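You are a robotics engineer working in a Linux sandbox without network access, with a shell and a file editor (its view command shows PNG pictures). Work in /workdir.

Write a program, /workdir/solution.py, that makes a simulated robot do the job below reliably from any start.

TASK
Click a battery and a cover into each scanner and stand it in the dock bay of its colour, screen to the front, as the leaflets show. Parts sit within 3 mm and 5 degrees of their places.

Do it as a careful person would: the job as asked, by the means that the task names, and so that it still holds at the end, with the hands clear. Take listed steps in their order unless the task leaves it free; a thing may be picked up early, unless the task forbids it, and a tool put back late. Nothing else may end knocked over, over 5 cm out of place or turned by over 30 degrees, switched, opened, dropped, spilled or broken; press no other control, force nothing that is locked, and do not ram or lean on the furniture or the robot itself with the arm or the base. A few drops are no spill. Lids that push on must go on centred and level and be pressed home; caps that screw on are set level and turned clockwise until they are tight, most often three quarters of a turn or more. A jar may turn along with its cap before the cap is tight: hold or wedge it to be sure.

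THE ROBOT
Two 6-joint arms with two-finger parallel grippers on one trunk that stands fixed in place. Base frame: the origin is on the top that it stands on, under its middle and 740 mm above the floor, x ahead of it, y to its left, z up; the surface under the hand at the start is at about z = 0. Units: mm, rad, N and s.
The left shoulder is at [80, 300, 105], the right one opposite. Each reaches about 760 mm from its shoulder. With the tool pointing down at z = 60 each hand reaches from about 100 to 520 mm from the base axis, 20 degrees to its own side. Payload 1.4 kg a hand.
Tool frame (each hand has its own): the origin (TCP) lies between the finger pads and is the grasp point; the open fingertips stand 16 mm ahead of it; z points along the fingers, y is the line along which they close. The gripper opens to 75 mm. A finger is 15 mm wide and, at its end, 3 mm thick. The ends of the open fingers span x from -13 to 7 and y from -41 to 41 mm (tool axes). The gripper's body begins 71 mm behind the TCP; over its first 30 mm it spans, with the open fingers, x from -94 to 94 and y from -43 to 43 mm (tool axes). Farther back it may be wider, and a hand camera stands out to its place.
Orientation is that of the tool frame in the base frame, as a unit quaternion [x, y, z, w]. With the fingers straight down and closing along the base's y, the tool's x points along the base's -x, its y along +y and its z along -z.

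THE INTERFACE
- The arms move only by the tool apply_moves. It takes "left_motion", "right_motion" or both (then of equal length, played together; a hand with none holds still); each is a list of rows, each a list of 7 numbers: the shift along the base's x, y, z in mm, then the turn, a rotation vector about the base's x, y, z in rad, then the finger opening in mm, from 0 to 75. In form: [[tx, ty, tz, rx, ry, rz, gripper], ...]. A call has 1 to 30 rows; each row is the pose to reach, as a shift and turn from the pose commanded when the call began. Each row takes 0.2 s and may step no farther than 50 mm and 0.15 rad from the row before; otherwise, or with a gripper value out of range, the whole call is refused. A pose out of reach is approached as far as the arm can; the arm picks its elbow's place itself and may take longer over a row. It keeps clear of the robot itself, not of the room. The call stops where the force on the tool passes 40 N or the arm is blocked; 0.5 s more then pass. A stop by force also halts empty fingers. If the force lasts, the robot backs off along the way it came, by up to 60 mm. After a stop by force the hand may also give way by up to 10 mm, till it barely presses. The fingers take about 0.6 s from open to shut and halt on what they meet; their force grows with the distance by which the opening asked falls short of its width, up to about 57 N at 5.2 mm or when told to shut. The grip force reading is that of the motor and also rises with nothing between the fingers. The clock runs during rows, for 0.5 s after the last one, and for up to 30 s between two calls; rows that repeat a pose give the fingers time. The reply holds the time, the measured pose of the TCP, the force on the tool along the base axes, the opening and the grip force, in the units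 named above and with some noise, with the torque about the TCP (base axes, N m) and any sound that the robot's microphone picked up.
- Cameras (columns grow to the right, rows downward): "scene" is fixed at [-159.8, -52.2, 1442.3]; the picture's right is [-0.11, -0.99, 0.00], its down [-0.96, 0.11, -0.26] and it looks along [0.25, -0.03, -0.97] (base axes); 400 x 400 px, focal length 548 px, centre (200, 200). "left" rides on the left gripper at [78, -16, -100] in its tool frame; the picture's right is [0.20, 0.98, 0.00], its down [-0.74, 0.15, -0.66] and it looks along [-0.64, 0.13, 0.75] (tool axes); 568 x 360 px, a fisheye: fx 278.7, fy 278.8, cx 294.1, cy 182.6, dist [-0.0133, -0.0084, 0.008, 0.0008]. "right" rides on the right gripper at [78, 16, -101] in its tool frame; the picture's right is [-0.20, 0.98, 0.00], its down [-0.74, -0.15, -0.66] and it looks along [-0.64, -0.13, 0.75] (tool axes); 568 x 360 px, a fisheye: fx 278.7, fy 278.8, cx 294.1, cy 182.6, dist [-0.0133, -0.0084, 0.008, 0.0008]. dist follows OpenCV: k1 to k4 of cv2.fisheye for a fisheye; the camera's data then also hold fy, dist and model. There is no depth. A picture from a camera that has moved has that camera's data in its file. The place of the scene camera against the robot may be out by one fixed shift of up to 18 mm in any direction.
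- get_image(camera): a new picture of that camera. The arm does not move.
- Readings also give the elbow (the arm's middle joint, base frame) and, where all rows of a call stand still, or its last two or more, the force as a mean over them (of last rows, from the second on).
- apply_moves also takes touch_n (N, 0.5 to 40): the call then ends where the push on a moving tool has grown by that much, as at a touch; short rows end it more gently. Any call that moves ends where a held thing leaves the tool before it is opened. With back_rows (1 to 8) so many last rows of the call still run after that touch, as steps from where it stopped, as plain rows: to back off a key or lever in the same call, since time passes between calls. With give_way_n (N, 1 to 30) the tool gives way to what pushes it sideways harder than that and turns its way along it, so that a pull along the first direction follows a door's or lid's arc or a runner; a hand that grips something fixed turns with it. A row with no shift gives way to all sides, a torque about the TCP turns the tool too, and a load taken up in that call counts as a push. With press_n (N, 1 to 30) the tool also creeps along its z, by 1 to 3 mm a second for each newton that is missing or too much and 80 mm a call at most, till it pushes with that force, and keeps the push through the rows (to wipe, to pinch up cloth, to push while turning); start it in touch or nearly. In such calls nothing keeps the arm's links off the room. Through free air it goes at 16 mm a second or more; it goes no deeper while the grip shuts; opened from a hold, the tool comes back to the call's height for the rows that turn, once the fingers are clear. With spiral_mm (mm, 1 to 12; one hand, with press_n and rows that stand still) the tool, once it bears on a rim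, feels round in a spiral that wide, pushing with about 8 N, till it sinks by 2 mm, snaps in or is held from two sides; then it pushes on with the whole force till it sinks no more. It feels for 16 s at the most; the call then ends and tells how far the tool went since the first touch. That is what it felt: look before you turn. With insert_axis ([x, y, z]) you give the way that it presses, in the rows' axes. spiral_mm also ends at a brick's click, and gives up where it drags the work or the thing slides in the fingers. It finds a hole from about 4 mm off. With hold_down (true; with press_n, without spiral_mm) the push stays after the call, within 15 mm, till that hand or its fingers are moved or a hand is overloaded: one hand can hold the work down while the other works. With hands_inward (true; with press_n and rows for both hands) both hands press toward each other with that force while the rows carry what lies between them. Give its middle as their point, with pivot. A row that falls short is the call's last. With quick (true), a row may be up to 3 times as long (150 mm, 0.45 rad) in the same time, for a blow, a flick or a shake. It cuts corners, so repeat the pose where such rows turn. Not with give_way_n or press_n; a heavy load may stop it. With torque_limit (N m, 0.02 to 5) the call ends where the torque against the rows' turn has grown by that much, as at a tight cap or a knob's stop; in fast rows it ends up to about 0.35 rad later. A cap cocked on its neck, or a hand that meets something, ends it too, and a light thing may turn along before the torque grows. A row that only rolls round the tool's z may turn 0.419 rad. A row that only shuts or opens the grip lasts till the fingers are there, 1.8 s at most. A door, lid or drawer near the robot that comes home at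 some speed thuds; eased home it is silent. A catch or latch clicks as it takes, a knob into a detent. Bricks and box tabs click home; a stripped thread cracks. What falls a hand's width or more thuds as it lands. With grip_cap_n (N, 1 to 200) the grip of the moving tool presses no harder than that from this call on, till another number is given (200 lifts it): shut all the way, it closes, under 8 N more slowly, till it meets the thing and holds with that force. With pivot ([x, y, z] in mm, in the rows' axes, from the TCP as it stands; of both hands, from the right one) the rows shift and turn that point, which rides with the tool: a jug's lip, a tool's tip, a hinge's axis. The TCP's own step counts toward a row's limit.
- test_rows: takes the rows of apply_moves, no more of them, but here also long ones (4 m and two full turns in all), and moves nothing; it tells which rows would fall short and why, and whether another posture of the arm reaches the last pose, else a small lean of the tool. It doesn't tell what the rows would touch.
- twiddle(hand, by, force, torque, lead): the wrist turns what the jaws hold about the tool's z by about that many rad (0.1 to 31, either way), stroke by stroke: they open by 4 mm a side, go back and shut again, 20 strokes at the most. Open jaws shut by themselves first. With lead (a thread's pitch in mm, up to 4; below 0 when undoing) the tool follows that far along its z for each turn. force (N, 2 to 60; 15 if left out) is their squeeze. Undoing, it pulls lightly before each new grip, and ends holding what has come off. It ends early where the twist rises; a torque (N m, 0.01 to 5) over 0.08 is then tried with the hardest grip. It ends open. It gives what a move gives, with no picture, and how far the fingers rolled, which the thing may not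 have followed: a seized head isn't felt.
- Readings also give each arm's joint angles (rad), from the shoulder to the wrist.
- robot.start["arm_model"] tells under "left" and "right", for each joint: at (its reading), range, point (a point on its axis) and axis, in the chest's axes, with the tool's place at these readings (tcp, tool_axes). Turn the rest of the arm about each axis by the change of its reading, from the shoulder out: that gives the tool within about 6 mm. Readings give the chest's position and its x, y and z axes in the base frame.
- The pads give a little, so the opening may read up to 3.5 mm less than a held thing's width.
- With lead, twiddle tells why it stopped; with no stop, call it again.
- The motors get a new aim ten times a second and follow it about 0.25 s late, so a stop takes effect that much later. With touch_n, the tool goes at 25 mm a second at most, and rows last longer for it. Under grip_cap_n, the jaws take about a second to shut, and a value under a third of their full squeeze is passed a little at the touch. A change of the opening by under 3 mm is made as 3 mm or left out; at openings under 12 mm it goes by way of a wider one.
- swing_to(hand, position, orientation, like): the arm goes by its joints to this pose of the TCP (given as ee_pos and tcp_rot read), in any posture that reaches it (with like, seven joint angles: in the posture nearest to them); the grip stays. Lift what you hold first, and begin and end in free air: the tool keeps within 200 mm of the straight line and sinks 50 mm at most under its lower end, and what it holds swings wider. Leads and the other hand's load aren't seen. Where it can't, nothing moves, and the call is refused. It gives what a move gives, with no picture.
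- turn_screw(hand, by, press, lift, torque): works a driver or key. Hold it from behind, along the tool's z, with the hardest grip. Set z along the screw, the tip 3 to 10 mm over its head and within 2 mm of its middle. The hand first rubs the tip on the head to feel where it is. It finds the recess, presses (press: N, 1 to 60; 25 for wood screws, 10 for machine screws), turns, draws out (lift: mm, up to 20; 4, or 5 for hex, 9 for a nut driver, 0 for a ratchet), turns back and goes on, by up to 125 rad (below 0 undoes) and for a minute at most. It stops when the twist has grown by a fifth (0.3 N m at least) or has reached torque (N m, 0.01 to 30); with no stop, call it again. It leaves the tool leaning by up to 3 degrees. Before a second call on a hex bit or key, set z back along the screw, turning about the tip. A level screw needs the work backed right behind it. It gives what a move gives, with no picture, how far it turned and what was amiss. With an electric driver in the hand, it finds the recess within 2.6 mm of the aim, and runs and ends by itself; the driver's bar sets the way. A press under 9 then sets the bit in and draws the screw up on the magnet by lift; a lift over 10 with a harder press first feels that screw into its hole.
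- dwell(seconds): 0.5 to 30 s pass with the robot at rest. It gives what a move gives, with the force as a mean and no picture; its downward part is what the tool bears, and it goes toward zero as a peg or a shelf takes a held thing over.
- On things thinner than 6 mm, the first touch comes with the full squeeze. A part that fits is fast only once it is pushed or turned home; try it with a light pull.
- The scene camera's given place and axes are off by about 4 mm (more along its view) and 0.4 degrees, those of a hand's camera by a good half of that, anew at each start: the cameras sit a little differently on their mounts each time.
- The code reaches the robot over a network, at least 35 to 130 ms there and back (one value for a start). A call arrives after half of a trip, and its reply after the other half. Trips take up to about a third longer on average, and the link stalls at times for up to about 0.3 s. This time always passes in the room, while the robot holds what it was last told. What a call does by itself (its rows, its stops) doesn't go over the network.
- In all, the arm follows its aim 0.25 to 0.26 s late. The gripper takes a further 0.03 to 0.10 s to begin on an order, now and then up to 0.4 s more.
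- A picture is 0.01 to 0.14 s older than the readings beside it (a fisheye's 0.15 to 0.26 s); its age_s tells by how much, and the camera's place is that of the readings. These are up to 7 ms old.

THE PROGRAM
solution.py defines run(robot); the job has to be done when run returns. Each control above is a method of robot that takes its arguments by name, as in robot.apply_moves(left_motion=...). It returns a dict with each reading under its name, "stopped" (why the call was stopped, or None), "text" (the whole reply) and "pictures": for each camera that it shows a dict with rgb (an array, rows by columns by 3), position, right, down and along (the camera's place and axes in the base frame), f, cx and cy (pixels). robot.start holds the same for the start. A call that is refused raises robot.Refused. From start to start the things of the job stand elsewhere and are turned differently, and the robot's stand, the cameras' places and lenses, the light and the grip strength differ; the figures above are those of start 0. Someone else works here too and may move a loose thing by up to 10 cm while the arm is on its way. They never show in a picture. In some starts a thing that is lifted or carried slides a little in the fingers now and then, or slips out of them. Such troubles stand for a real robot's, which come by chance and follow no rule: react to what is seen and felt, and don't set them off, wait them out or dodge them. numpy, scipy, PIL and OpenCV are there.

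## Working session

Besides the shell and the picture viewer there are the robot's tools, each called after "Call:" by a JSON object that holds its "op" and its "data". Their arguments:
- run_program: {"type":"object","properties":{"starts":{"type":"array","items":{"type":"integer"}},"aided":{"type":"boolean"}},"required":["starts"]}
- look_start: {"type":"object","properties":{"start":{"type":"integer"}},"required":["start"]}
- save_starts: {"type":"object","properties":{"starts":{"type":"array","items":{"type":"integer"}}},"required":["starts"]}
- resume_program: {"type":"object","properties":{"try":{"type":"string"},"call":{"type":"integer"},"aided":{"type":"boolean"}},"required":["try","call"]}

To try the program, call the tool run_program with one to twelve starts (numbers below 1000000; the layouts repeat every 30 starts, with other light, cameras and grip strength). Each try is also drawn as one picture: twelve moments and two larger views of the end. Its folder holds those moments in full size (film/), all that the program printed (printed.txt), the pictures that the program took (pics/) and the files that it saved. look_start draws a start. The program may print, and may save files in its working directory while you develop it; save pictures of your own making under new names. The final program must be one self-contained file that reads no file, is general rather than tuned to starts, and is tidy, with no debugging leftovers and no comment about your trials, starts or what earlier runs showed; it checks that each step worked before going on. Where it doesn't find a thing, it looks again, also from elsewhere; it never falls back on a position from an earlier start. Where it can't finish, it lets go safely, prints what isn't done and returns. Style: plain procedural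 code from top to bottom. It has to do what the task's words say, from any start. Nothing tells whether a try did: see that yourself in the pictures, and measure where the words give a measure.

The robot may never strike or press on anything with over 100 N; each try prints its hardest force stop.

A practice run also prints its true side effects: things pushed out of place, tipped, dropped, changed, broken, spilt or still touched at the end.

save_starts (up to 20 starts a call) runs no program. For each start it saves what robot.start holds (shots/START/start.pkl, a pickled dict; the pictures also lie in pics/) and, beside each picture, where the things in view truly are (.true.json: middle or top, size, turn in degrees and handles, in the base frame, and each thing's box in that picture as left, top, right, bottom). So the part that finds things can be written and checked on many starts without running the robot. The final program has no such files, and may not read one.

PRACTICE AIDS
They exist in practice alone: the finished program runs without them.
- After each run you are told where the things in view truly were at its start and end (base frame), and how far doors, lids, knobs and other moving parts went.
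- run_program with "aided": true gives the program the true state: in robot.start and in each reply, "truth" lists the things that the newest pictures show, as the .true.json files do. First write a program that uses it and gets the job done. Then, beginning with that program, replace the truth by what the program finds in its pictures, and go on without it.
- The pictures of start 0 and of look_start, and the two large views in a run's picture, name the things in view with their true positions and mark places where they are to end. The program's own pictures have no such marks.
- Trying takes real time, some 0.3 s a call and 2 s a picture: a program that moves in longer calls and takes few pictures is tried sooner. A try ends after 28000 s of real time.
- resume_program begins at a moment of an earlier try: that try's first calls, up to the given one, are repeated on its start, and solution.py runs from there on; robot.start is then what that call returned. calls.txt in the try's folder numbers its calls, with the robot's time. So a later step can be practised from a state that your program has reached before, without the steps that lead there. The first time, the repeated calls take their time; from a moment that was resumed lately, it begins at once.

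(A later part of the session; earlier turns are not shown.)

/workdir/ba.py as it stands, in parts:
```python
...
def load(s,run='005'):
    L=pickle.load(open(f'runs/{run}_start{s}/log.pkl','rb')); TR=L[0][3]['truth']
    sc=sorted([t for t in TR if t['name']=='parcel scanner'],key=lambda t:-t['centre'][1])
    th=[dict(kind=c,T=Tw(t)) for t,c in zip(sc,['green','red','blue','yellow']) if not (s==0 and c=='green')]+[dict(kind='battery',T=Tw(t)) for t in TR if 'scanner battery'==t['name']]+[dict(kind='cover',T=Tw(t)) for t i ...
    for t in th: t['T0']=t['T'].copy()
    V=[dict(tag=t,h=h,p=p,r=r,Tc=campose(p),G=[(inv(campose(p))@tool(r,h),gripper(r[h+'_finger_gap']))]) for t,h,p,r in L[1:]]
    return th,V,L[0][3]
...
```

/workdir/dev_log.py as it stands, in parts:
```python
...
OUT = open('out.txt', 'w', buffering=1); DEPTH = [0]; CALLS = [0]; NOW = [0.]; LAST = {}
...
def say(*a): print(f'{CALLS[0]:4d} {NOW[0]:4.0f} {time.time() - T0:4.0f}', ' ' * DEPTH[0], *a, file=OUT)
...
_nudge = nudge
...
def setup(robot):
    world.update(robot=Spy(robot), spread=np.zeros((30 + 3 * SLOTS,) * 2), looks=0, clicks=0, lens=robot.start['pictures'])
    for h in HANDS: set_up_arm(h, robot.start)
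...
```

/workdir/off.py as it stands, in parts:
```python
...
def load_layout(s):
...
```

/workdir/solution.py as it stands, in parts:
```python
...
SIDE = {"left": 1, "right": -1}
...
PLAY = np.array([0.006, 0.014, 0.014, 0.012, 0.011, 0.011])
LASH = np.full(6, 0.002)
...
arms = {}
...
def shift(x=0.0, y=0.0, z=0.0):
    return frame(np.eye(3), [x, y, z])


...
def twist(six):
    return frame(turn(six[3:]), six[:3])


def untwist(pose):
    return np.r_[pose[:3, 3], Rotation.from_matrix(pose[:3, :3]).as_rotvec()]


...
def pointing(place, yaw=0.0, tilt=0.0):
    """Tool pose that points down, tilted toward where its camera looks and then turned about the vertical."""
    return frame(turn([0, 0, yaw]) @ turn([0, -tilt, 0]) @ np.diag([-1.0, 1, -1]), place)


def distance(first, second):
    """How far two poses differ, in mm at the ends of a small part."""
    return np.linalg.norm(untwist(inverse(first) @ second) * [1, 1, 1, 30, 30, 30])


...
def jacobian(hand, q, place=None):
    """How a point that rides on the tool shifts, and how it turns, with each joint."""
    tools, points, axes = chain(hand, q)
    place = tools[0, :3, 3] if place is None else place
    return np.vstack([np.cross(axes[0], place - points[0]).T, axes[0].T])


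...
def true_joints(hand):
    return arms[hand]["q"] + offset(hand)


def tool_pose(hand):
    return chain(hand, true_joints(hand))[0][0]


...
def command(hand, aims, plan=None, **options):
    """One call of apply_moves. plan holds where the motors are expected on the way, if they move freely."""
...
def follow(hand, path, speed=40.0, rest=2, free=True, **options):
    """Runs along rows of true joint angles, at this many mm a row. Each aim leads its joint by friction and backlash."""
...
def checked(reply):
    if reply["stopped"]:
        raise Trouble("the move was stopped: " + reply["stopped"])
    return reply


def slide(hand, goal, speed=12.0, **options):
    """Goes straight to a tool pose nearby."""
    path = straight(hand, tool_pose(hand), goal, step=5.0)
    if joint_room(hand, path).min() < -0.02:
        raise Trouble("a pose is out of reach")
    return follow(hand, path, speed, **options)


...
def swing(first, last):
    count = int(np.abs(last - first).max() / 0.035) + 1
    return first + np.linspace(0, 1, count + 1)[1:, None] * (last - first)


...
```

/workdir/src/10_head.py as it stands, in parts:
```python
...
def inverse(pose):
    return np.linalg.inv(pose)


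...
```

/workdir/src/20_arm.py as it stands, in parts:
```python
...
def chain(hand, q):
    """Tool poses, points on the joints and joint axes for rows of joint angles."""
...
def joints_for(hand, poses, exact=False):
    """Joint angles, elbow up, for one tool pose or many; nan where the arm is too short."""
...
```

```bash
cd /workdir && cat > tmp/t11.py <<'EOF'
exec(open('/workdir/off.py').read())
for s in (7,2):
    st=load_layout(s)
    L=pickle.load(open(f'/workdir/runs/010_start{s}/q.pkl','rb'))
    ref=None; last={}
    for e in L:
        if e[0]=='q':
            _,h,q,c,plan,play,F,held=e
            if h in last and np.abs(q-last[h]).max()>3e-4: print('      mv',h[0],((q-last[h])*1000).round().astype(int),'play',(play*1000).round().astype(int),'plan' if plan is not None else '')
            last[h]=q
        else:
            _,h,q,tq,rel,slot=e
            if ref is None or ref[:2]!=(h,slot): ref=(h,slot,chain(h,tq)[0][0]@rel); print('--- target',h,slot)
            t=joints_for(h,ref[2]@inverse(rel),exact=True)
            if ref[-1] is not None and len(ref)==3: ref=ref+(t-q,)
            print('LOOK',h[0],((t-q-ref[3])*1000).round(1))
    break
EOF
python3 tmp/t11.py | sed -n '18,150p'
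```

```text
      mv r [-1 -5  6  0 -1  1] play [  8  -7   3 -10  12  15] 
      mv l [ 173   78  281 -376   -6 -977] play [ 13  13  16 -12   1 -11] plan
      mv l [ 1 -2  2 -5  0 -5] play [11 15 14 -7  1 -6] 
      mv l [ 0  2 -1  2  0  2] play [11 13 15 -9  1 -8] 
--- target left 2
LOOK l [0. 0. 0. 0. 0. 0.]
      mv l [ 16 -19  19 -15   6  15] play [  7 -14  15 -12  12   9] plan
      mv l [0 0 0 0 0 0] play [  8 -14  15 -12  13   8] 
LOOK l [ 1.4  4.1  0.   0.9 -1.3 -3.4]
      mv l [   3   51   97 -125    0   -3] play [  7  14  14 -12   2 -16] plan
      mv l [-1  2 -2  1 -1 -1] play [  8  12  16 -13   3 -15] 
LOOK l [ 0.5  1.7 -0.7 -0.8 -0.1 -3.3]
      mv l [ -1  -3 -12  -1  -3  -6] play [  9 -12  -4 -12   5  -8] 
      mv l [ 0  0 -1 -4  0 -6] play [  9 -16  17  -8   5  -3] 
      mv l [ 2 -7 10  9  2 11] play [  7 -15  18   5   3  10] 
      mv l [  0   6 -12  -2  -1   3] play [  7   9  -2 -12   4   7] 
      mv l [-2 -1  2 -6 -2 -2] play [  9  10  17 -10   5   9] 
      mv l [3 2 6 9 2 0] play [ 6  8 20  4  3  9] 
      mv l [ 0  1  0 -1  0  0] play [ 5  7 20  5  3  9] 
LOOK l [ 0.3  2.7 -1.9 -1.8 -1.2 -5.2]
      mv l [-3 -1  2  1 -3 -1] play [ 8  8 18  4  6  9] 
      mv l [  -1  -42 -110  152    0    1] play [  8 -16 -14  12   6   7] plan
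      mv l [ 0 -1  0  0  1 -1] play [  8 -15 -14  12   5   8] 
      mv r [  -59    78  -141   -26   -10 -1889] play [ -6   7 -13 -12 -10 -11] plan
      mv l [ 444  503 -659  143    5  536] play [  6  15 -16  13   4  11] plan
      mv l [-1  1  0 -1 -1  0] play [  7  14 -16  14   5  11] 
--- target left 5
LOOK l [0. 0. 0. 0. 0. 0.]
      mv l [  1   4   2 -11  -3   0] play [  6  15  16  -8 -14  11] 
      mv l [-11   4   1   1  -8   1] play [  1  11  22  -9 -13  10] 
      mv l [-1  0 -1  1  0 -1] play [  2  10  22 -10 -13  11] 
LOOK l [ 4.4 -1.1  1.4 -0.3  3.6  1.8]
      mv l [  4   9  51 -66  -6  -6] play [ 10  12  15 -12  -7  -7] plan
      mv l [ 0  1 -1  0  2  1] play [ 10  11  15 -12  -9  -9] 
LOOK l [ 0.2 -1.1  1.3  1.   3.1  2.7]
      mv l [ 3 -1  3 12  3 -2] play [ 12 -13  20   1   9  -6] 
      mv l [-1 -2 12 -6  2 -1] play [ 14 -15  13 -12  10  -6] 
      mv l [ 3  1 -9 -1  6 -1] play [ 14 -18 -10 -16   5  -5] 
      mv l [-10   0   0 -13  -2   2] play [  2 -21 -11  -6 -13  13] 
      mv l [ 4  0 -2 14 -8 10] play [  9 -26 -12   6 -10   9] 
      mv l [ 2 -3  4 -5  5  2] play [ 12 -26   9  -7   9   7] 
      mv l [-2  0  1 -1 -2 -3] play [ 14 -26   8  -7  11  11] 
LOOK l [-0.9  3.1  0.1  1.3  2.3  2.1]
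      mv l [ 7 -1 -1 10 -2 -2] play [ 13 -26 -14   4  -8 -10] 
      mv l [-11   0  -4  -7  -1   0] play [  2 -26 -16  -8  -7  -9] 
      mv l [ 5  1 -3  2  0 -1] play [  8 -27 -14  -9  -7  -8] 
      mv l [ 0 -4  7 -3  0 -2] play [ 12 -24   7  -6  -7  -6] 
      mv l [ 5  1  1 -3  0  3] play [ 12  14 -14  -3  -7  -9] 
      mv l [-7  3 -4  6  1 -1] play [ -2  17 -17   9  -8  -8] 
      mv l [0 0 1 0 1 0] play [ -1  17 -17   9  -8  -7] 
LOOK l [ 3.5 -1.6  2.4 -2.3  2.5  2.1]
      mv l [ 1  8 -7  7 -2 -1] play [  8  13 -13   5  -6  -7] 
      mv l [-1  0  0  0  0  0] play [  8  12 -13   5  -6  -6] 
LOOK l [ 2.7 -1.   1.9 -2.7  4.2  2.9]
      mv l [  2   0  22 -28  -2   0] play [  7  16  27 -25  -6 -10] 
      mv l [0 0 1 1 1 0] play [  8  17  26 -25  -7 -10] 
LOOK l [ 1.2 -0.7 -0.   1.2  2.6  2.9]
      mv l [-2  2  4 -7 -1 -4] play [  9  33  32 -28   9  -8] 
      mv l [ 0  0  2 -2  0  0] play [  9  33  30 -26  10  -9] 
LOOK l [ 2.8 -1.8  0.   2.4  3.3  4.1]
      mv l [ 0 -1  3 -4  2 -1] play [  9  53  36 -31  24  -8] 
      mv l [ 0  3 -3  2  1  0] play [  9  50  39 -33  23  -8] 
LOOK l [ 2.6 -3.5  1.3  1.5 -0.   4.1]
      mv l [ 0 -1  5 -5  0  0] play [  9  69  43 -36  39  -7] 
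      mv l [ 0  1 -2  2  1 -1] play [  9  67  45 -38  38  -7] 
LOOK l [ 3.  -3.6 -0.1  2.2 -1.8  4.4]
      mv l [ 2  1  4 -4  0  2] play [  7  86  50 -42  54  -9] 
      mv l [ 0  3 -4  4  1 -2] play [  7  83  54 -45  53  -7] 
LOOK l [ 1.1 -4.7  0.6  1.8 -2.7  4. ]
      mv l [  0   5   9 -12   0   0] play [  7  96  55 -43  70  -6] 
      mv l [ 0  2 -2  1  0  1] play [  8  94  57 -44  70  -7] 
LOOK l [ 1.4 -4.4 -2.4  4.9 -2.9  3.6]
      mv l [ 0 -5 -1  2 -7 -2] play [  6  19  15 -14  18  -5] 
      mv l [ 0 -2  2  6  2 -2] play [  7  20  14 -20  16  -3] 
      mv l [ -1  -9 -98 120   6   1] play [  7 -23 -14  12   9  -4] plan
      mv l [-1  0  1 -1 -1  0] play [  7 -23 -15  13  10  -3] 
LOOK l [-2.3 -1.3  5.1  0.5  3.7 -0.3]
      mv l [ -966  -681   372   181   -23 -1098] play [  3 -14  14  12 -11 -11] plan
      mv r [-418  -24  243 -175    7  949] play [ -6 -14  14 -12   4  11] plan
      mv r [-424  -21  242 -178    7  987] play [ -6 -14  14 -12   4   0] plan
      mv r [-4  0 -1  2  2  2] play [ -2 -14  15 -14   3  -1] 
      mv r [-4 -4  3  1 -3 -3] play [  2 -10  11 -15   5   2] 
      mv r [0 0 0 0 0 0] play [  2 -10  11 -15   5   2] 
--- target right 12
LOOK r [0. 0. 0. 0. 0. 0.]
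      mv r [ -6   8   5 -24   4 -21] play [ -5   7  15 -15   1 -21] 
      mv r [-1  2  8 -3 -1 -3] play [ -4   6  12 -12   2 -17] 
      mv r [-4 -4  3  2 -2 -3] play [  0  10   8 -14   4 -14] 
LOOK r [ 1.6 -0.7 -0.3  0.9  0.3  2.3]
      mv r [   4   55   86 -120    2   -7] play [  5  14  14 -26   5 -13] plan
      mv r [-2 -6  3  3 -1 -2] play [  7  20  11 -29   6 -11] 
LOOK r [-1.3 -0.2  0.3 -1.7  0.7  3.4]
      mv r [-1  5 -3 -2  1  0] play [  7   9  14 -10   6 -11] 
      mv r [  7 -20  -7 -17  -5   3] play [  5 -14 -11 -12  -3 -15] plan
      mv r [-9 18  4 -5  3 -5] play [  0   5  12  -7  -6 -10] 
      mv r [ 5 -2  4  3  0  1] play [  6 -14  13  13  -6 -11] 
      mv r [2 0 1 3 3 1] play [  6 -18  12  16  -9 -13] 
      mv r [ 0 -5  2  4 -3  0] play [  6 -20  10  15 -13 -13] 
      mv r [ 0 -4 -2  6 -4  0] play [  6 -17 -12   9 -12 -13] 
      mv r [  2   9   2 -11   0   2] play [  4   7 -17  -7 -13 -15] 
      mv r [-3 -2  2  2 -2 -4] play [  6   9 -19  -8 -10 -11] 
LOOK r [-2.8 -2.   1.  -0.1  5.6  3.5]
      mv r [  4   1 -16  -1   2   5] play [  3 -15 -15  -7 -12 -16] 
      mv r [-3 -1  5  0  0 -3] play [  6 -20  13  -7 -12 -13] 
      mv r [ 0 -6  5 -2 -1 -2] play [  6 -20  13  -6 -11 -11] 
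      mv r [0 0 0 0 0 0] play [  6 -19  13  -6 -11 -11] 
      mv r [0 0 0 0 0 0] play [  6 -19  13  -5 -11 -11] 
      mv r [1 0 0 1 2 1] play [  4 -20  13  -6 -13 -13] 
      mv r [   4  -54 -106  159   -2    4] play [  0 -14 -16  13 -11 -14] plan
      mv r [-3 -1  2  2 -2 -4] play [  3 -13 -18  11  -9  -9] 
      mv r [ 946  374 -430   65   -5 -546] play [  6  14 -14  12  -8 -13] plan
      mv r [ 876  336 -399   65  -14 -544] play [  6  15 -15  12  -1 -11] plan
      mv r [ 0  3 -2  1  0 -1] play [  6  13 -13  11  -1 -10] 
--- target right 5
LOOK r [0. 0. 0. 0. 0. 0.]
      mv r [ -2   5  26 -27  26  22] play [  1  18  14 -12  11  11] plan
      mv r [ 1  1 -5  5 -6  1] play [  0  18 -18  12 -14  10] 
      mv r [ -1   3 -24  12  -8  -1] play [  1  14  -3   5 -13  11] 
      mv r [ 0  1 11 -9  0  0] play [  0  14  16 -10 -13  10] 
      mv r [0 2 4 0 0 0] play [  0  12  20 -10 -12  10] 
      mv r [-1  1  0 -1 -1 -1] play [  1  11  20  -9 -11  11] 
LOOK r [ 1.7 -0.3 -0.7  2.9  2.3 -4. ]
      mv r [  1  -1  49 -62   4 -23] play [  1  22  14 -12   4 -11] plan
      mv r [-1  2 -2  1  0  0] play [  2  20  16 -13   5 -11] 
LOOK r [ 3.  -5.1  4.6 -1.2  1.3 -0.2]
      mv r [-6 16  3 12 -5 15] play [-1 18 13  0 -7  5] 
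      mv r [ 7 -3 -7 -3  5  3] play [  4 -12  -6 -16 -12   2] 
      mv r [  0  -1   7 -17  -2   0] play [  4 -14   8  -8  -9 -15] 
      mv r [ -2   1  -1  12  -4 -10] play [  7 -17 -12   7  -6 -14] 
      mv r [ 0  0 -6  3  3 -2] play [  7 -20  -9   4  10 -12] 
      mv r [ 0  1 -2  3  1  1] play [  7 -21  -8   1   9 -13] 
LOOK r [ 1.1 -2.3  5.9 -6.2  2.2 -0.4]
      mv r [ 3 -4  2 -4  0 -4] play [ 10 -24  15 -10   9  -9] 
```

```bash
cd /workdir
cat > dev_x6.py <<'EOF'
import itertools
SUBSETS = np.array(list(itertools.product((0, 1), repeat=6)))[1:]
def miss_of(hand, goal):
    here = tool_pose(hand)
    return np.r_[goal[:3, 3] - here[:3, 3], untwist(goal @ inverse(here))[3:]]
W=np.array([1,1,0.4,30,30,30])
def nudge2(hand, goal, within, back=0.5, rows=2):
    arm = arms[hand]
    edges = np.outer([-1, 1], PLAY)
    for n in range(8):
        miss = W*miss_of(hand, goal)
        if np.linalg.norm(miss) < within:
            return n
        rates = W[:,None]*jacobian(hand, true_joints(hand))
        steps = np.linalg.pinv(rates*SUBSETS[:,None], 1e-6) @ miss
        best = (((steps @ rates.T - miss)**2).sum(1) + SUBSETS @ ((0.002*rates)**2).sum(0)).argmin()
        step, before, way = steps[best], arm["q"], np.sign(steps[best])*SUBSETS[best]
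        side = (way > 0).astype(int), np.arange(6)
        edges = np.array([np.minimum(edges[0], arm["play"]), np.maximum(edges[1], arm["play"])])
        rest = arm["play"] + back*(edges.mean(0) - arm["play"])
        checked(command(hand, [before + np.where(way != 0, step + edges[side] + way*LASH - arm["lag"], rest)] * rows))
        moved = arm["q"] - before
        say('   n',n,'miss %.1f'%np.linalg.norm(miss),'step',(step*1000).round().astype(int),'moved',(moved*1000).round().astype(int),'play',(arm['play']*1000).round().astype(int))
        edges[side] = np.where(way != 0, arm["play"] + way*0.002*(moved*way < 0.001), edges[side])
    return 9
def run(robot):
    setup(robot); rng=np.random.default_rng(0)
    try:
      res={}
      for hand,p in (('left',[270,-10,60]),('right',[300,-180,50])):
        for k in range(12):
            if k==0: follow(hand,swing(true_joints(hand),joints_for(hand,pointing(np.add(p,[0,0,40])))))
            base=pointing(np.add(p,rng.normal(0,10,3)*[1,1,0]),0.1)
            slide(hand,shift(z=20)@base); slide(hand,base)
            e=distance(tool_pose(hand),base)
            goal=base@twist(rng.normal(0,1,6)*[1.3,1.3,1,.004,.004,.006]); c=CALLS[0]
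            v=k%3
            if v==0: _nudge(hand,goal,0.5)
            else: nudge2(hand,goal,0.5,back=(0,0.6)[v-1])
            say(hand,'variant',v,'slide err %.1f'%e,'calls',CALLS[0]-c,'final',(W*miss_of(hand,goal)))
        slide(hand,pointing([300,SIDE[hand]*300,150]),30)
    except Exception: traceback.print_exc(file=OUT)
EOF
cat src/*.py dev_log.py dev_x6.py > solution.py
```

```text
(no output)
```

Call:
{"op": "run_program", "data": {"starts": [7], "aided": true}}

```text
start 7: the program ran to its end; ended at 193 s after 170 calls; force stops 0; side effects: none; picture: runs/011_start7/film.png
truly, at the start (base frame, mm): parcel scanner middle [269.0, -10.0, 14.0], turned -81.0 degrees; parcel scanner middle [318.0, -208.0, 14.0], turned -83.0 degrees; parcel scanner middle [274.0, 107.0, 14.0], turned -100.0 degrees; parcel scanner middle [294.0, -109.0, 14.0], turned -84.0 degrees; scanner battery middle [245.0, 188.0, 9.0], turned -87.0 degrees; battery cover middle [216.0, -305.0, 7.0], turned -120.0 degrees; scanner battery middle [162.0, 213.0, 9.0], turned 166.0 degrees; battery cover middle [229.0, -436.0, 7.0], turned -68.0 degrees; scanner battery middle [446.0, 252.0, 9.0], turned 86.0 degrees; battery cover middle [371.0, -323.0, 7.0], turned -108.0 degrees; scanner battery middle [349.0, 304.0, 9.0], turned -67.0 degrees; battery cover middle [391.0, -450.0, 7.0], turned -84.0 degrees; leaflet middle [604.0, -297.0, 133.0], turned -90.0 degrees; leaflet middle [612.0, 187.0, 133.0], turned -91.0 degrees; trial parcel middle [795.0, 248.0, 25.0], turned 98.0 degrees; trial parcel middle [803.0, 406.0, 88.0], turned 97.0 degrees
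truly, at the end (base frame, mm): parcel scanner middle [269.0, -10.0, 14.0], turned -81.0 degrees; parcel scanner middle [318.0, -208.0, 14.0], turned -83.0 degrees; parcel scanner middle [274.0, 107.0, 14.0], turned -100.0 degrees; parcel scanner middle [294.0, -109.0, 14.0], turned -84.0 degrees; scanner battery middle [245.0, 188.0, 9.0], turned -87.0 degrees; battery cover middle [216.0, -305.0, 7.0], turned -120.0 degrees; scanner battery middle [162.0, 213.0, 9.0], turned 166.0 degrees; battery cover middle [229.0, -436.0, 7.0], turned -68.0 degrees; scanner battery middle [446.0, 252.0, 9.0], turned 86.0 degrees; battery cover middle [371.0, -323.0, 7.0], turned -108.0 degrees; scanner battery middle [349.0, 304.0, 9.0], turned -67.0 degrees; battery cover middle [391.0, -450.0, 7.0], turned -84.0 degrees; leaflet middle [604.0, -297.0, 133.0], turned -90.0 degrees; leaflet middle [612.0, 187.0, 133.0], turned -91.0 degrees
```

```bash
cd /workdir && cut -c15-170 runs/011_start7/out.txt | head -100
```

```text
  left variant 0 slide err 1.0 calls 6 final [-0.2  -0.08 -0.07 -0.09  0.02 -0.14]
     n 0 miss 3.1 step [ 0 -9  0  0 17 10] moved [-1 -7  3 -6 19  9] play [  5 -16  11  -6   9  12]
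     n 1 miss 1.1 step [  0  -3   0   0  -4 -12] moved [  0  -3   0   0 -14 -14] play [  6 -17  11  -5  -5 -12]
     n 2 miss 1.3 step [0 0 0 0 6 0] moved [ 1  1 -1  1  6 -5] play [  5 -18  12  -6  14  -7]
     n 3 miss 1.0 step [0 0 0 0 5 4] moved [ 0 -1  0  1  7 10] play [  5 -17  12  -7  11  10]
     n 4 miss 0.9 step [ 0  0  0  0 -2  0] moved [-1  0  1  0 -4  1] play [  6 -17  11  -7  -7   9]
     n 5 miss 0.8 step [0 0 0 0 0 0] moved [ 1 -2  2 -2 -1 -1] play [  5 -15   9  -5  -6 -15]
     n 6 miss 0.8 step [0 0 0 0 0 2] moved [0 0 0 0 0 2] play [  4 -15  10  -5  -6  11]
     n 7 miss 0.8 step [0 0 0 0 0 1] moved [0 0 0 0 0 0] play [  4 -15  10  -6  -6  12]
  left variant 1 slide err 1.6 calls 8 final [ 0.09 -0.09  0.17  0.22  0.69 -0.06]
     n 0 miss 3.1 step [  0   0   0   6 -15  10] moved [ -1   2  -1  19 -20  13] play [  2   9   6   3 -11  11]
     n 1 miss 2.2 step [ 0  0  0 -9  0  0] moved [  0   0  -1 -13  -1   2] play [  1   5   3 -12  -3   3]
  left variant 2 slide err 1.3 calls 2 final [ 0.05  0.28 -0.29  0.14 -0.2  -0.07]
  left variant 0 slide err 1.3 calls 6 final [-1.04  1.4  -1.05  0.07  0.13  0.05]
     n 0 miss 3.2 step [  0   9   0   0 -18   0] moved [  1   4   6  -8 -18   3] play [ -4  23   9  -4 -12  10]
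     n 1 miss 1.2 step [0 4 0 4 0 0] moved [-1  7 -2  9 -7 -1] play [-4 20 10 11 -5 11]
     n 2 miss 1.2 step [ 0 -4  0  0  6  4] moved [-1 -4  3  1  7  3] play [ -2 -18   8   9  14  14]
     n 3 miss 1.3 step [ 0 -4  0 -3  0  0] moved [  0   1  -2 -12   1   4] play [ -2 -22   9  -8  13  11]
     n 4 miss 1.3 step [  0  -3   0   3  -3 -10] moved [  1  -2   0  12 -10 -17] play [ -3 -26   9   6  -9  -8]
     n 5 miss 1.5 step [ 0 -2  0 -5  3  0] moved [ 0 -5 -1 -6  9  0] play [ -3 -24  10 -11  12  -8]
     n 6 miss 0.9 step [ 0  0  0  0  0 11] moved [ -1  -4   5 -11   3  12] play [ -3 -20   5   0   9  18]
     n 7 miss 2.1 step [ 0  4  0  6 -4 -4] moved [ 1  5 -2  7 -7 -5] play [ -4  23   7  10 -10 -11]
  left variant 1 slide err 1.4 calls 8 final [-0.81  0.69 -0.41  0.4  -0.31 -0.16]
     n 0 miss 3.0 step [  0   0   0  11  -5 -10] moved [  1   0  -1  24  -7 -15] play [ -2   8   7   2  -9 -10]
     n 1 miss 2.4 step [  0   0   0 -11   0  -5] moved [  0   0   0 -12  -1  -8] play [ -1   4   3 -15  -1  -7]
     n 2 miss 1.0 step [ 0  0  0  0  5 17] moved [ 1 -1  0 -1  9 21] play [-1  4  1 -9 11 12]
  left variant 2 slide err 0.9 calls 3 final [-0.08  0.03  0.    0.05 -0.3  -0.26]
  left variant 0 slide err 2.9 calls 6 final [-0.09  0.04  0.17  0.03 -0.02  0.11]
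     n 0 miss 3.8 step [ 0  9  0 13 -3  0] moved [ 1 13 -2 30 -9 -1] play [ 5 26 16 -1 -8  6]
     n 1 miss 3.3 step [  0   0   0 -13   4   0] moved [  0   0   2 -12  10   0] play [  5  26  14 -18   9   6]
     n 2 miss 1.4 step [ 0  0  0 -5  0  5] moved [  0   2   0 -10   1   4] play [  5  24  15 -13   8  15]
     n 3 miss 1.2 step [ 0 -2  0  4 -3  0] moved [ 0 -1 -1 11 -8  4] play [  5 -20  16  -3  -7  11]
     n 4 miss 0.8 step [ 0 -3  0  0  3  4] moved [-1 -4  0  2  3  5] play [  6 -24  16  -5  13  14]
     n 5 miss 1.0 step [  0   0   0  -5   0 -14] moved [  0  -5   0  -6   2 -18] play [  6 -19  16 -16  11 -11]
     n 6 miss 0.8 step [ 0  4  0 -3  0  0] moved [ 1 15  0 -1  1 -7] play [  5  18  16 -18  10  -4]
     n 7 miss 1.7 step [ 0 -8  0  0  0 17] moved [  0 -19   2  -6   0  20] play [  5 -17  14 -13  10  15]
  left variant 1 slide err 2.3 calls 8 final [-0.96  1.14 -0.93  0.36  0.07 -0.16]
  left variant 2 slide err 2.0 calls 0 final [ 0.13  0.01 -0.06  0.04  0.28 -0.05]
  left variant 0 slide err 1.4 calls 6 final [-0.85  0.67 -1.17  0.12  0.1   0.12]
     n 0 miss 3.6 step [ 0  8  0  6 17  0] moved [ 0 11  0 18 18  0] play [ 3 23 15  3 11  8]
     n 1 miss 2.1 step [ 0  0  0 -9  0  0] moved [  0   0   2 -11   3   0] play [  4  23  13 -13   8   8]
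     n 2 miss 0.7 step [0 0 0 0 0 9] moved [ 1 -1  2 -2  2 13] play [  3  24  11 -11   7   8]
     n 3 miss 0.7 step [ 0  0  0  0 -3 -3] moved [ 1  2  0 -3 -6 -5] play [  2  22  10  -8 -12 -13]
     n 4 miss 0.9 step [  0   0   0   0   0 -10] moved [-1  1  0  0 -7 -9] play [  3  21  11  -8  -5 -14]
     n 5 miss 1.3 step [ 0 -3  0  0  6 -5] moved [-1 -4  2 -3  9 -7] play [  4 -16   8  -5  12 -12]
     n 6 miss 0.8 step [ 0 -4  0  0  0  0] moved [ 1 -2 -1  1  2  1] play [  3 -18   9  -7  10 -14]
     n 7 miss 0.7 step [0 0 0 0 0 4] moved [0 0 0 0 0 2] play [  3 -18   9  -7  10  13]
  left variant 1 slide err 3.4 calls 8 final [-0.15 -0.03  0.35 -0.33  0.38  0.36]
     n 0 miss 1.8 step [ 0  8  0 -3 -8  0] moved [  0   6   0 -13 -15   0] play [-1 29  5 -3 -8  0]
     n 1 miss 2.6 step [ 0  6  0  8  0 -6] moved [ 1  8  0 10  3 -9] play [ -1  28   2  14  -5 -10]
     n 2 miss 0.6 step [ 0  0  0  0  0 -3] moved [ 1  1 -1  5  1 -1] play [ -1  14   2   4  -2 -13]
     n 3 miss 1.1 step [ 0 -2  0 -4  0  0] moved [-1 -2  0 -2 -1  1] play [  0 -18   1  -8   1  -7]
     n 4 miss 1.1 step [ 0 -2  0 -4  0  0] moved [-2 -5  0 -5 -3  0] play [  2 -17   0  -8   4  -4]
  left variant 2 slide err 1.9 calls 5 final [-0.13 -0.04 -0.08  0.41 -0.14  0.06]
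  right variant 0 slide err 0.6 calls 6 final [-0.01 -0.14 -0.2   0.07  0.06 -0.08]
     n 0 miss 2.4 step [  0   0   0   6 -11   0] moved [  0   2  -1  17 -16   0] play [  0  12  15   5 -11   3]
     n 1 miss 1.9 step [ 0 -2  0 -7  0  0] moved [ 0 -5  1 -7  0 -2] play [  0 -16  15 -16 -11   5]
     n 2 miss 1.1 step [ 0  0  0 -5  0  0] moved [ 0  1 -1  0  0  0] play [  0 -17  15 -21 -11   5]
     n 3 miss 1.1 step [ 0  0  0 -4  0  0] moved [  1  -1   2 -14   1   3] play [ -1 -16  14 -13 -12   2]
     n 4 miss 2.1 step [0 0 0 9 0 0] moved [ 0  0  0  8 -1 -1] play [  0 -16  14   9 -10   2]
     n 5 miss 1.1 step [ 0  0  0  4  0 -3] moved [ 0  0  1  6 -1 -8] play [  0 -16  12   7  -9  -9]
     n 6 miss 1.0 step [ 0 -3  0 -3  0  0] moved [ 1  1 -1 -3  1 -1] play [ -1 -21  14 -18 -11  -8]
     n 7 miss 1.1 step [ 0 -3  0 -3  0  0] moved [ 0 -2  0 -9  0  1] play [ -1 -26  14 -13 -11  -8]
  right variant 1 slide err 1.1 calls 8 final [-0.82 -0.6   0.33 -0.13 -0.04 -0.12]
     n 0 miss 1.6 step [0 0 0 0 9 0] moved [-1 -2  0 -1 10 -1] play [-1  7  6 -4 15 -3]
     n 1 miss 0.5 step [ 0  0  0  0  0 -6] moved [  0   2  -1   2   1 -14] play [-1  1  4 -4  6 -3]
     n 2 miss 0.7 step [ 0  0  0  0  0 11] moved [ 0 -2  3 -1  0 14] play [ 0  2 -1 -1  3 12]
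     n 3 miss 0.5 step [ 0 -2  0  0  0  0] moved [ 2  2 -4  3  2  2] play [ -2 -20   3  -3   1   5]
     n 4 miss 0.6 step [ 0 -2  0  0  0  4] moved [-1 -8  1  0 -1  1] play [  0 -20   1  -1   3  15]
  right variant 2 slide err 0.8 calls 5 final [ 0.12  0.13 -0.19  0.05  0.42 -0.07]
  right variant 0 slide err 1.0 calls 3 final [ 0.05  0.07 -0.05  0.05  0.01 -0.14]
     n 0 miss 1.9 step [ 0  5  0  3  7 -9] moved [  1   9  -2  14  10 -13] play [  3  13  16   5  12 -11]
     n 1 miss 1.9 step [ 0  0  0 -8  0 -4] moved [  0   0   2 -10   1  -6] play [  3  13  14 -14  11  -9]
     n 2 miss 0.6 step [ 0 -3  0  0  0  5] moved [ 1 -2  3 -4  1 11] play [  2 -18  12 -10  10   9]
     n 3 miss 0.5 step [ 0 -3  0  0  0  0] moved [-1 -1  2 -1 -2  1] play [  4 -22  10  -8  12   9]
     n 4 miss 0.7 step [ 0 -5  0  0  0  0] moved [ 1 -4  1  0  1  1] play [  3 -24   9  -8  10   7]
  right variant 1 slide err 1.0 calls 5 final [ 0.31 -0.08  0.25  0.25  0.07 -0.04]
     n 0 miss 0.9 step [ 0 -5  0  0 -4 -7] moved [ -1  -3  -1   2 -10 -13] play [ -2 -18   7  -7  -9  -5]
     n 1 miss 0.8 step [ 0 -5  0  0  0  2] moved [ 0 -2 -1  1  1  6] play [ -1 -21   4  -3  -4  11]
     n 2 miss 0.6 step [ 0 -3  0  0  0  0] moved [-1 -2 -2  3  0 -1] play [  0 -23   3  -5  -1   7]
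     n 3 miss 0.6 step [ 0 -3  0  0  0  4] moved [ 0 -3  0  0 -1  6] play [  0 -23   1  -2   1  10]
  right variant 2 slide err 0.9 calls 4 final [ 0.28 -0.1  -0.03  0.11  0.23 -0.13]
  right variant 0 slide err 0.5 calls 6 final [ 0.36 -0.15  0.16 -0.06 -0.12  0.03]
     n 0 miss 1.1 step [ 0 -9  0  0  0 -4] moved [  0 -10   2  -1   1 -12] play [  5 -17  12 -11  -8  -7]
     n 1 miss 0.9 step [ 0 -7  0  0  0  4] moved [ 0 -5 -2  1  0  8] play [  5 -18  14 -12  -9  11]
  right variant 1 slide err 1.5 calls 2 final [ 0.03 -0.04  0.19 -0.18 -0.09 -0.08]
     n 0 miss 1.7 step [  0   2   0   0   6 -13] moved [ -3   7  -1   2   6 -25] play [ 3 11  6 -6 13 -3]
     n 1 miss 0.6 step [ 0 -4  0  0  0  4] moved [ 2 -4  0  0  1 10] play [  0 -18   2  -2   4   9]
     n 2 miss 0.5 step [ 0 -4  0  0  0  0] moved [-2 -1  0  1 -2  0] play [  1 -20   1  -2   4   5]
  right variant 2 slide err 1.1 calls 3 final [ 0.14  0.02  0.28  0.22  0.18 -0.15]
  right variant 0 slide err 0.2 calls 2 final [-0.36 -0.16  0.01 -0.04  0.08  0.04]
     n 0 miss 2.6 step [ 0  0  0  0 14 -6] moved [  0   1   0   1  16 -10] play [  0  13  14 -13   9  -9]
     n 1 miss 0.5 step [0 0 0 0 0 6] moved [ 0  1 -1 -4  1  6] play [  0  12  15 -10   8  15]
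     n 2 miss 0.9 step [ 0 -2  0  4  0  9] moved [ 2 -4  2  9  0 12] play [ -2 -16  13  11   8  12]
     n 3 miss 0.8 step [ 0 -5  0  0  0  0] moved [ 0  2 -1  6  0  2] play [ -2 -23  14   6   9  10]
     n 4 miss 2.0 step [ 0 -3  0 -8  0 -5] moved [  0 -13   0 -12   2 -11] play [ -2 -17  14 -13   7  -8]
     n 5 miss 1.1 step [ 0  8  0  0 -3 -5] moved [-1 11  2 -2 -9 -5] play [ -1  15  12 -11  -9  -8]
  right variant 1 slide err 0.9 calls 6 final [-0.09 -0.42  0.05  0.17  0.15 -0.08]
     n 0 miss 3.3 step [10 -8  0  0  0 16] moved [14 -8 -1  0  1 22] play [  6 -18   7  -6  -5   8]
     n 1 miss 0.6 step [ 0 -4  0  0  0 -3] moved [-1 -5 -1  2  0 -7] play [  3 -17   4  -4  -1 -12]
```

```bash
cd /workdir && ls runs/002_start1 runs/002_start1/pics runs/004_start0/pics | head -60; python3 - <<'EOF'
import cv2,numpy as np
ims=[]
for s in range(30):
    im=cv2.imread(f'/workdir/shots/{s}/pics/000_scene.png'); ims.append(cv2.resize(im,(260,260),interpolation=cv2.INTER_AREA))
cv2.imwrite('/workdir/tmp/a.png',np.vstack([np.hstack(ims[r*6:r*6+6]) for r in range(5)]))
EOF
```

```text
runs/002_start1:
pics

runs/002_start1/pics:
000_left.json
000_left.png
000_right.json
000_right.png
000_scene.json
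000_scene.png

runs/004_start0/pics:
000_left.json
000_left.png
000_right.json
000_right.png
000_scene.json
000_scene.png
002_left.json
002_left.png
005_left.json
005_left.png
009_left.json
009_left.png
012_right.json
012_right.png
016_right.json
016_right.png
017_scene.json
017_scene.png
020_left.json
020_left.png
024_left.json
024_left.png
027_left.json
027_left.png
031_left.json
031_left.png
034_left.json
034_left.png
035_scene.json
035_scene.png
041_right.json
041_right.png
044_right.json
044_right.png
048_right.json
048_right.png
051_right.json
051_right.png
055_right.json
055_right.png
056_scene.json
056_scene.png
```

View /workdir/tmp/a.png

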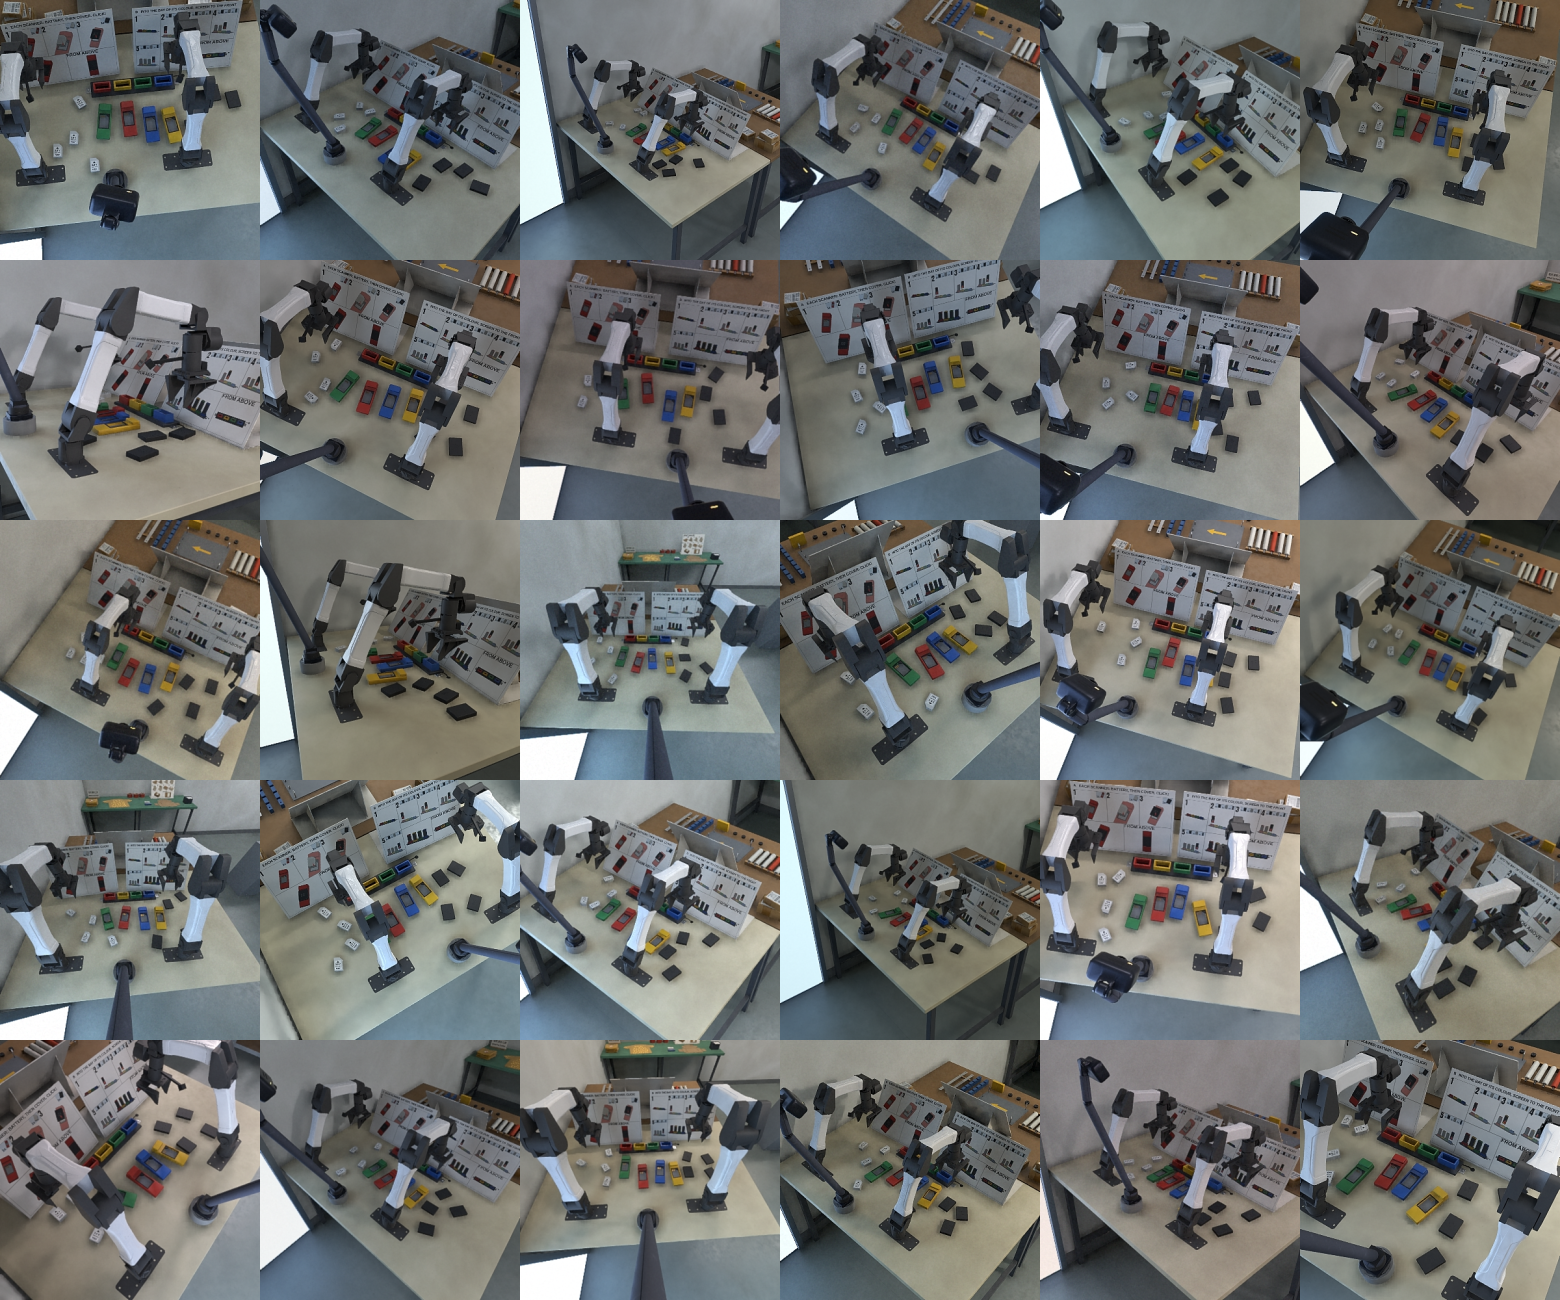

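```bash
cd /workdir && python3 - <<'EOF'
import cv2,numpy as np,glob
fs=[f for f in sorted(glob.glob('/workdir/runs/004_start0/pics/*_right.png'))]
print(fs)
ims=[cv2.imread(f)[::-1,::-1] for f in fs[1:7]]
while len(ims)%2: ims.append(ims[0]*0)
cv2.imwrite('/workdir/tmp/a.png',cv2.resize(np.vstack([np.hstack(ims[r:r+2]) for r in range(0,len(ims),2)]),None,fx=1.3,fy=1.3,interpolation=cv2.INTER_CUBIC))
EOF
```

```text
['/workdir/runs/004_start0/pics/000_right.png', '/workdir/runs/004_start0/pics/012_right.png', '/workdir/runs/004_start0/pics/016_right.png', '/workdir/runs/004_start0/pics/041_right.png', '/workdir/runs/004_start0/pics/044_right.png', '/workdir/runs/004_start0/pics/048_right.png', '/workdir/runs/004_start0/pics/051_right.png', '/workdir/runs/004_start0/pics/055_right.png']
```

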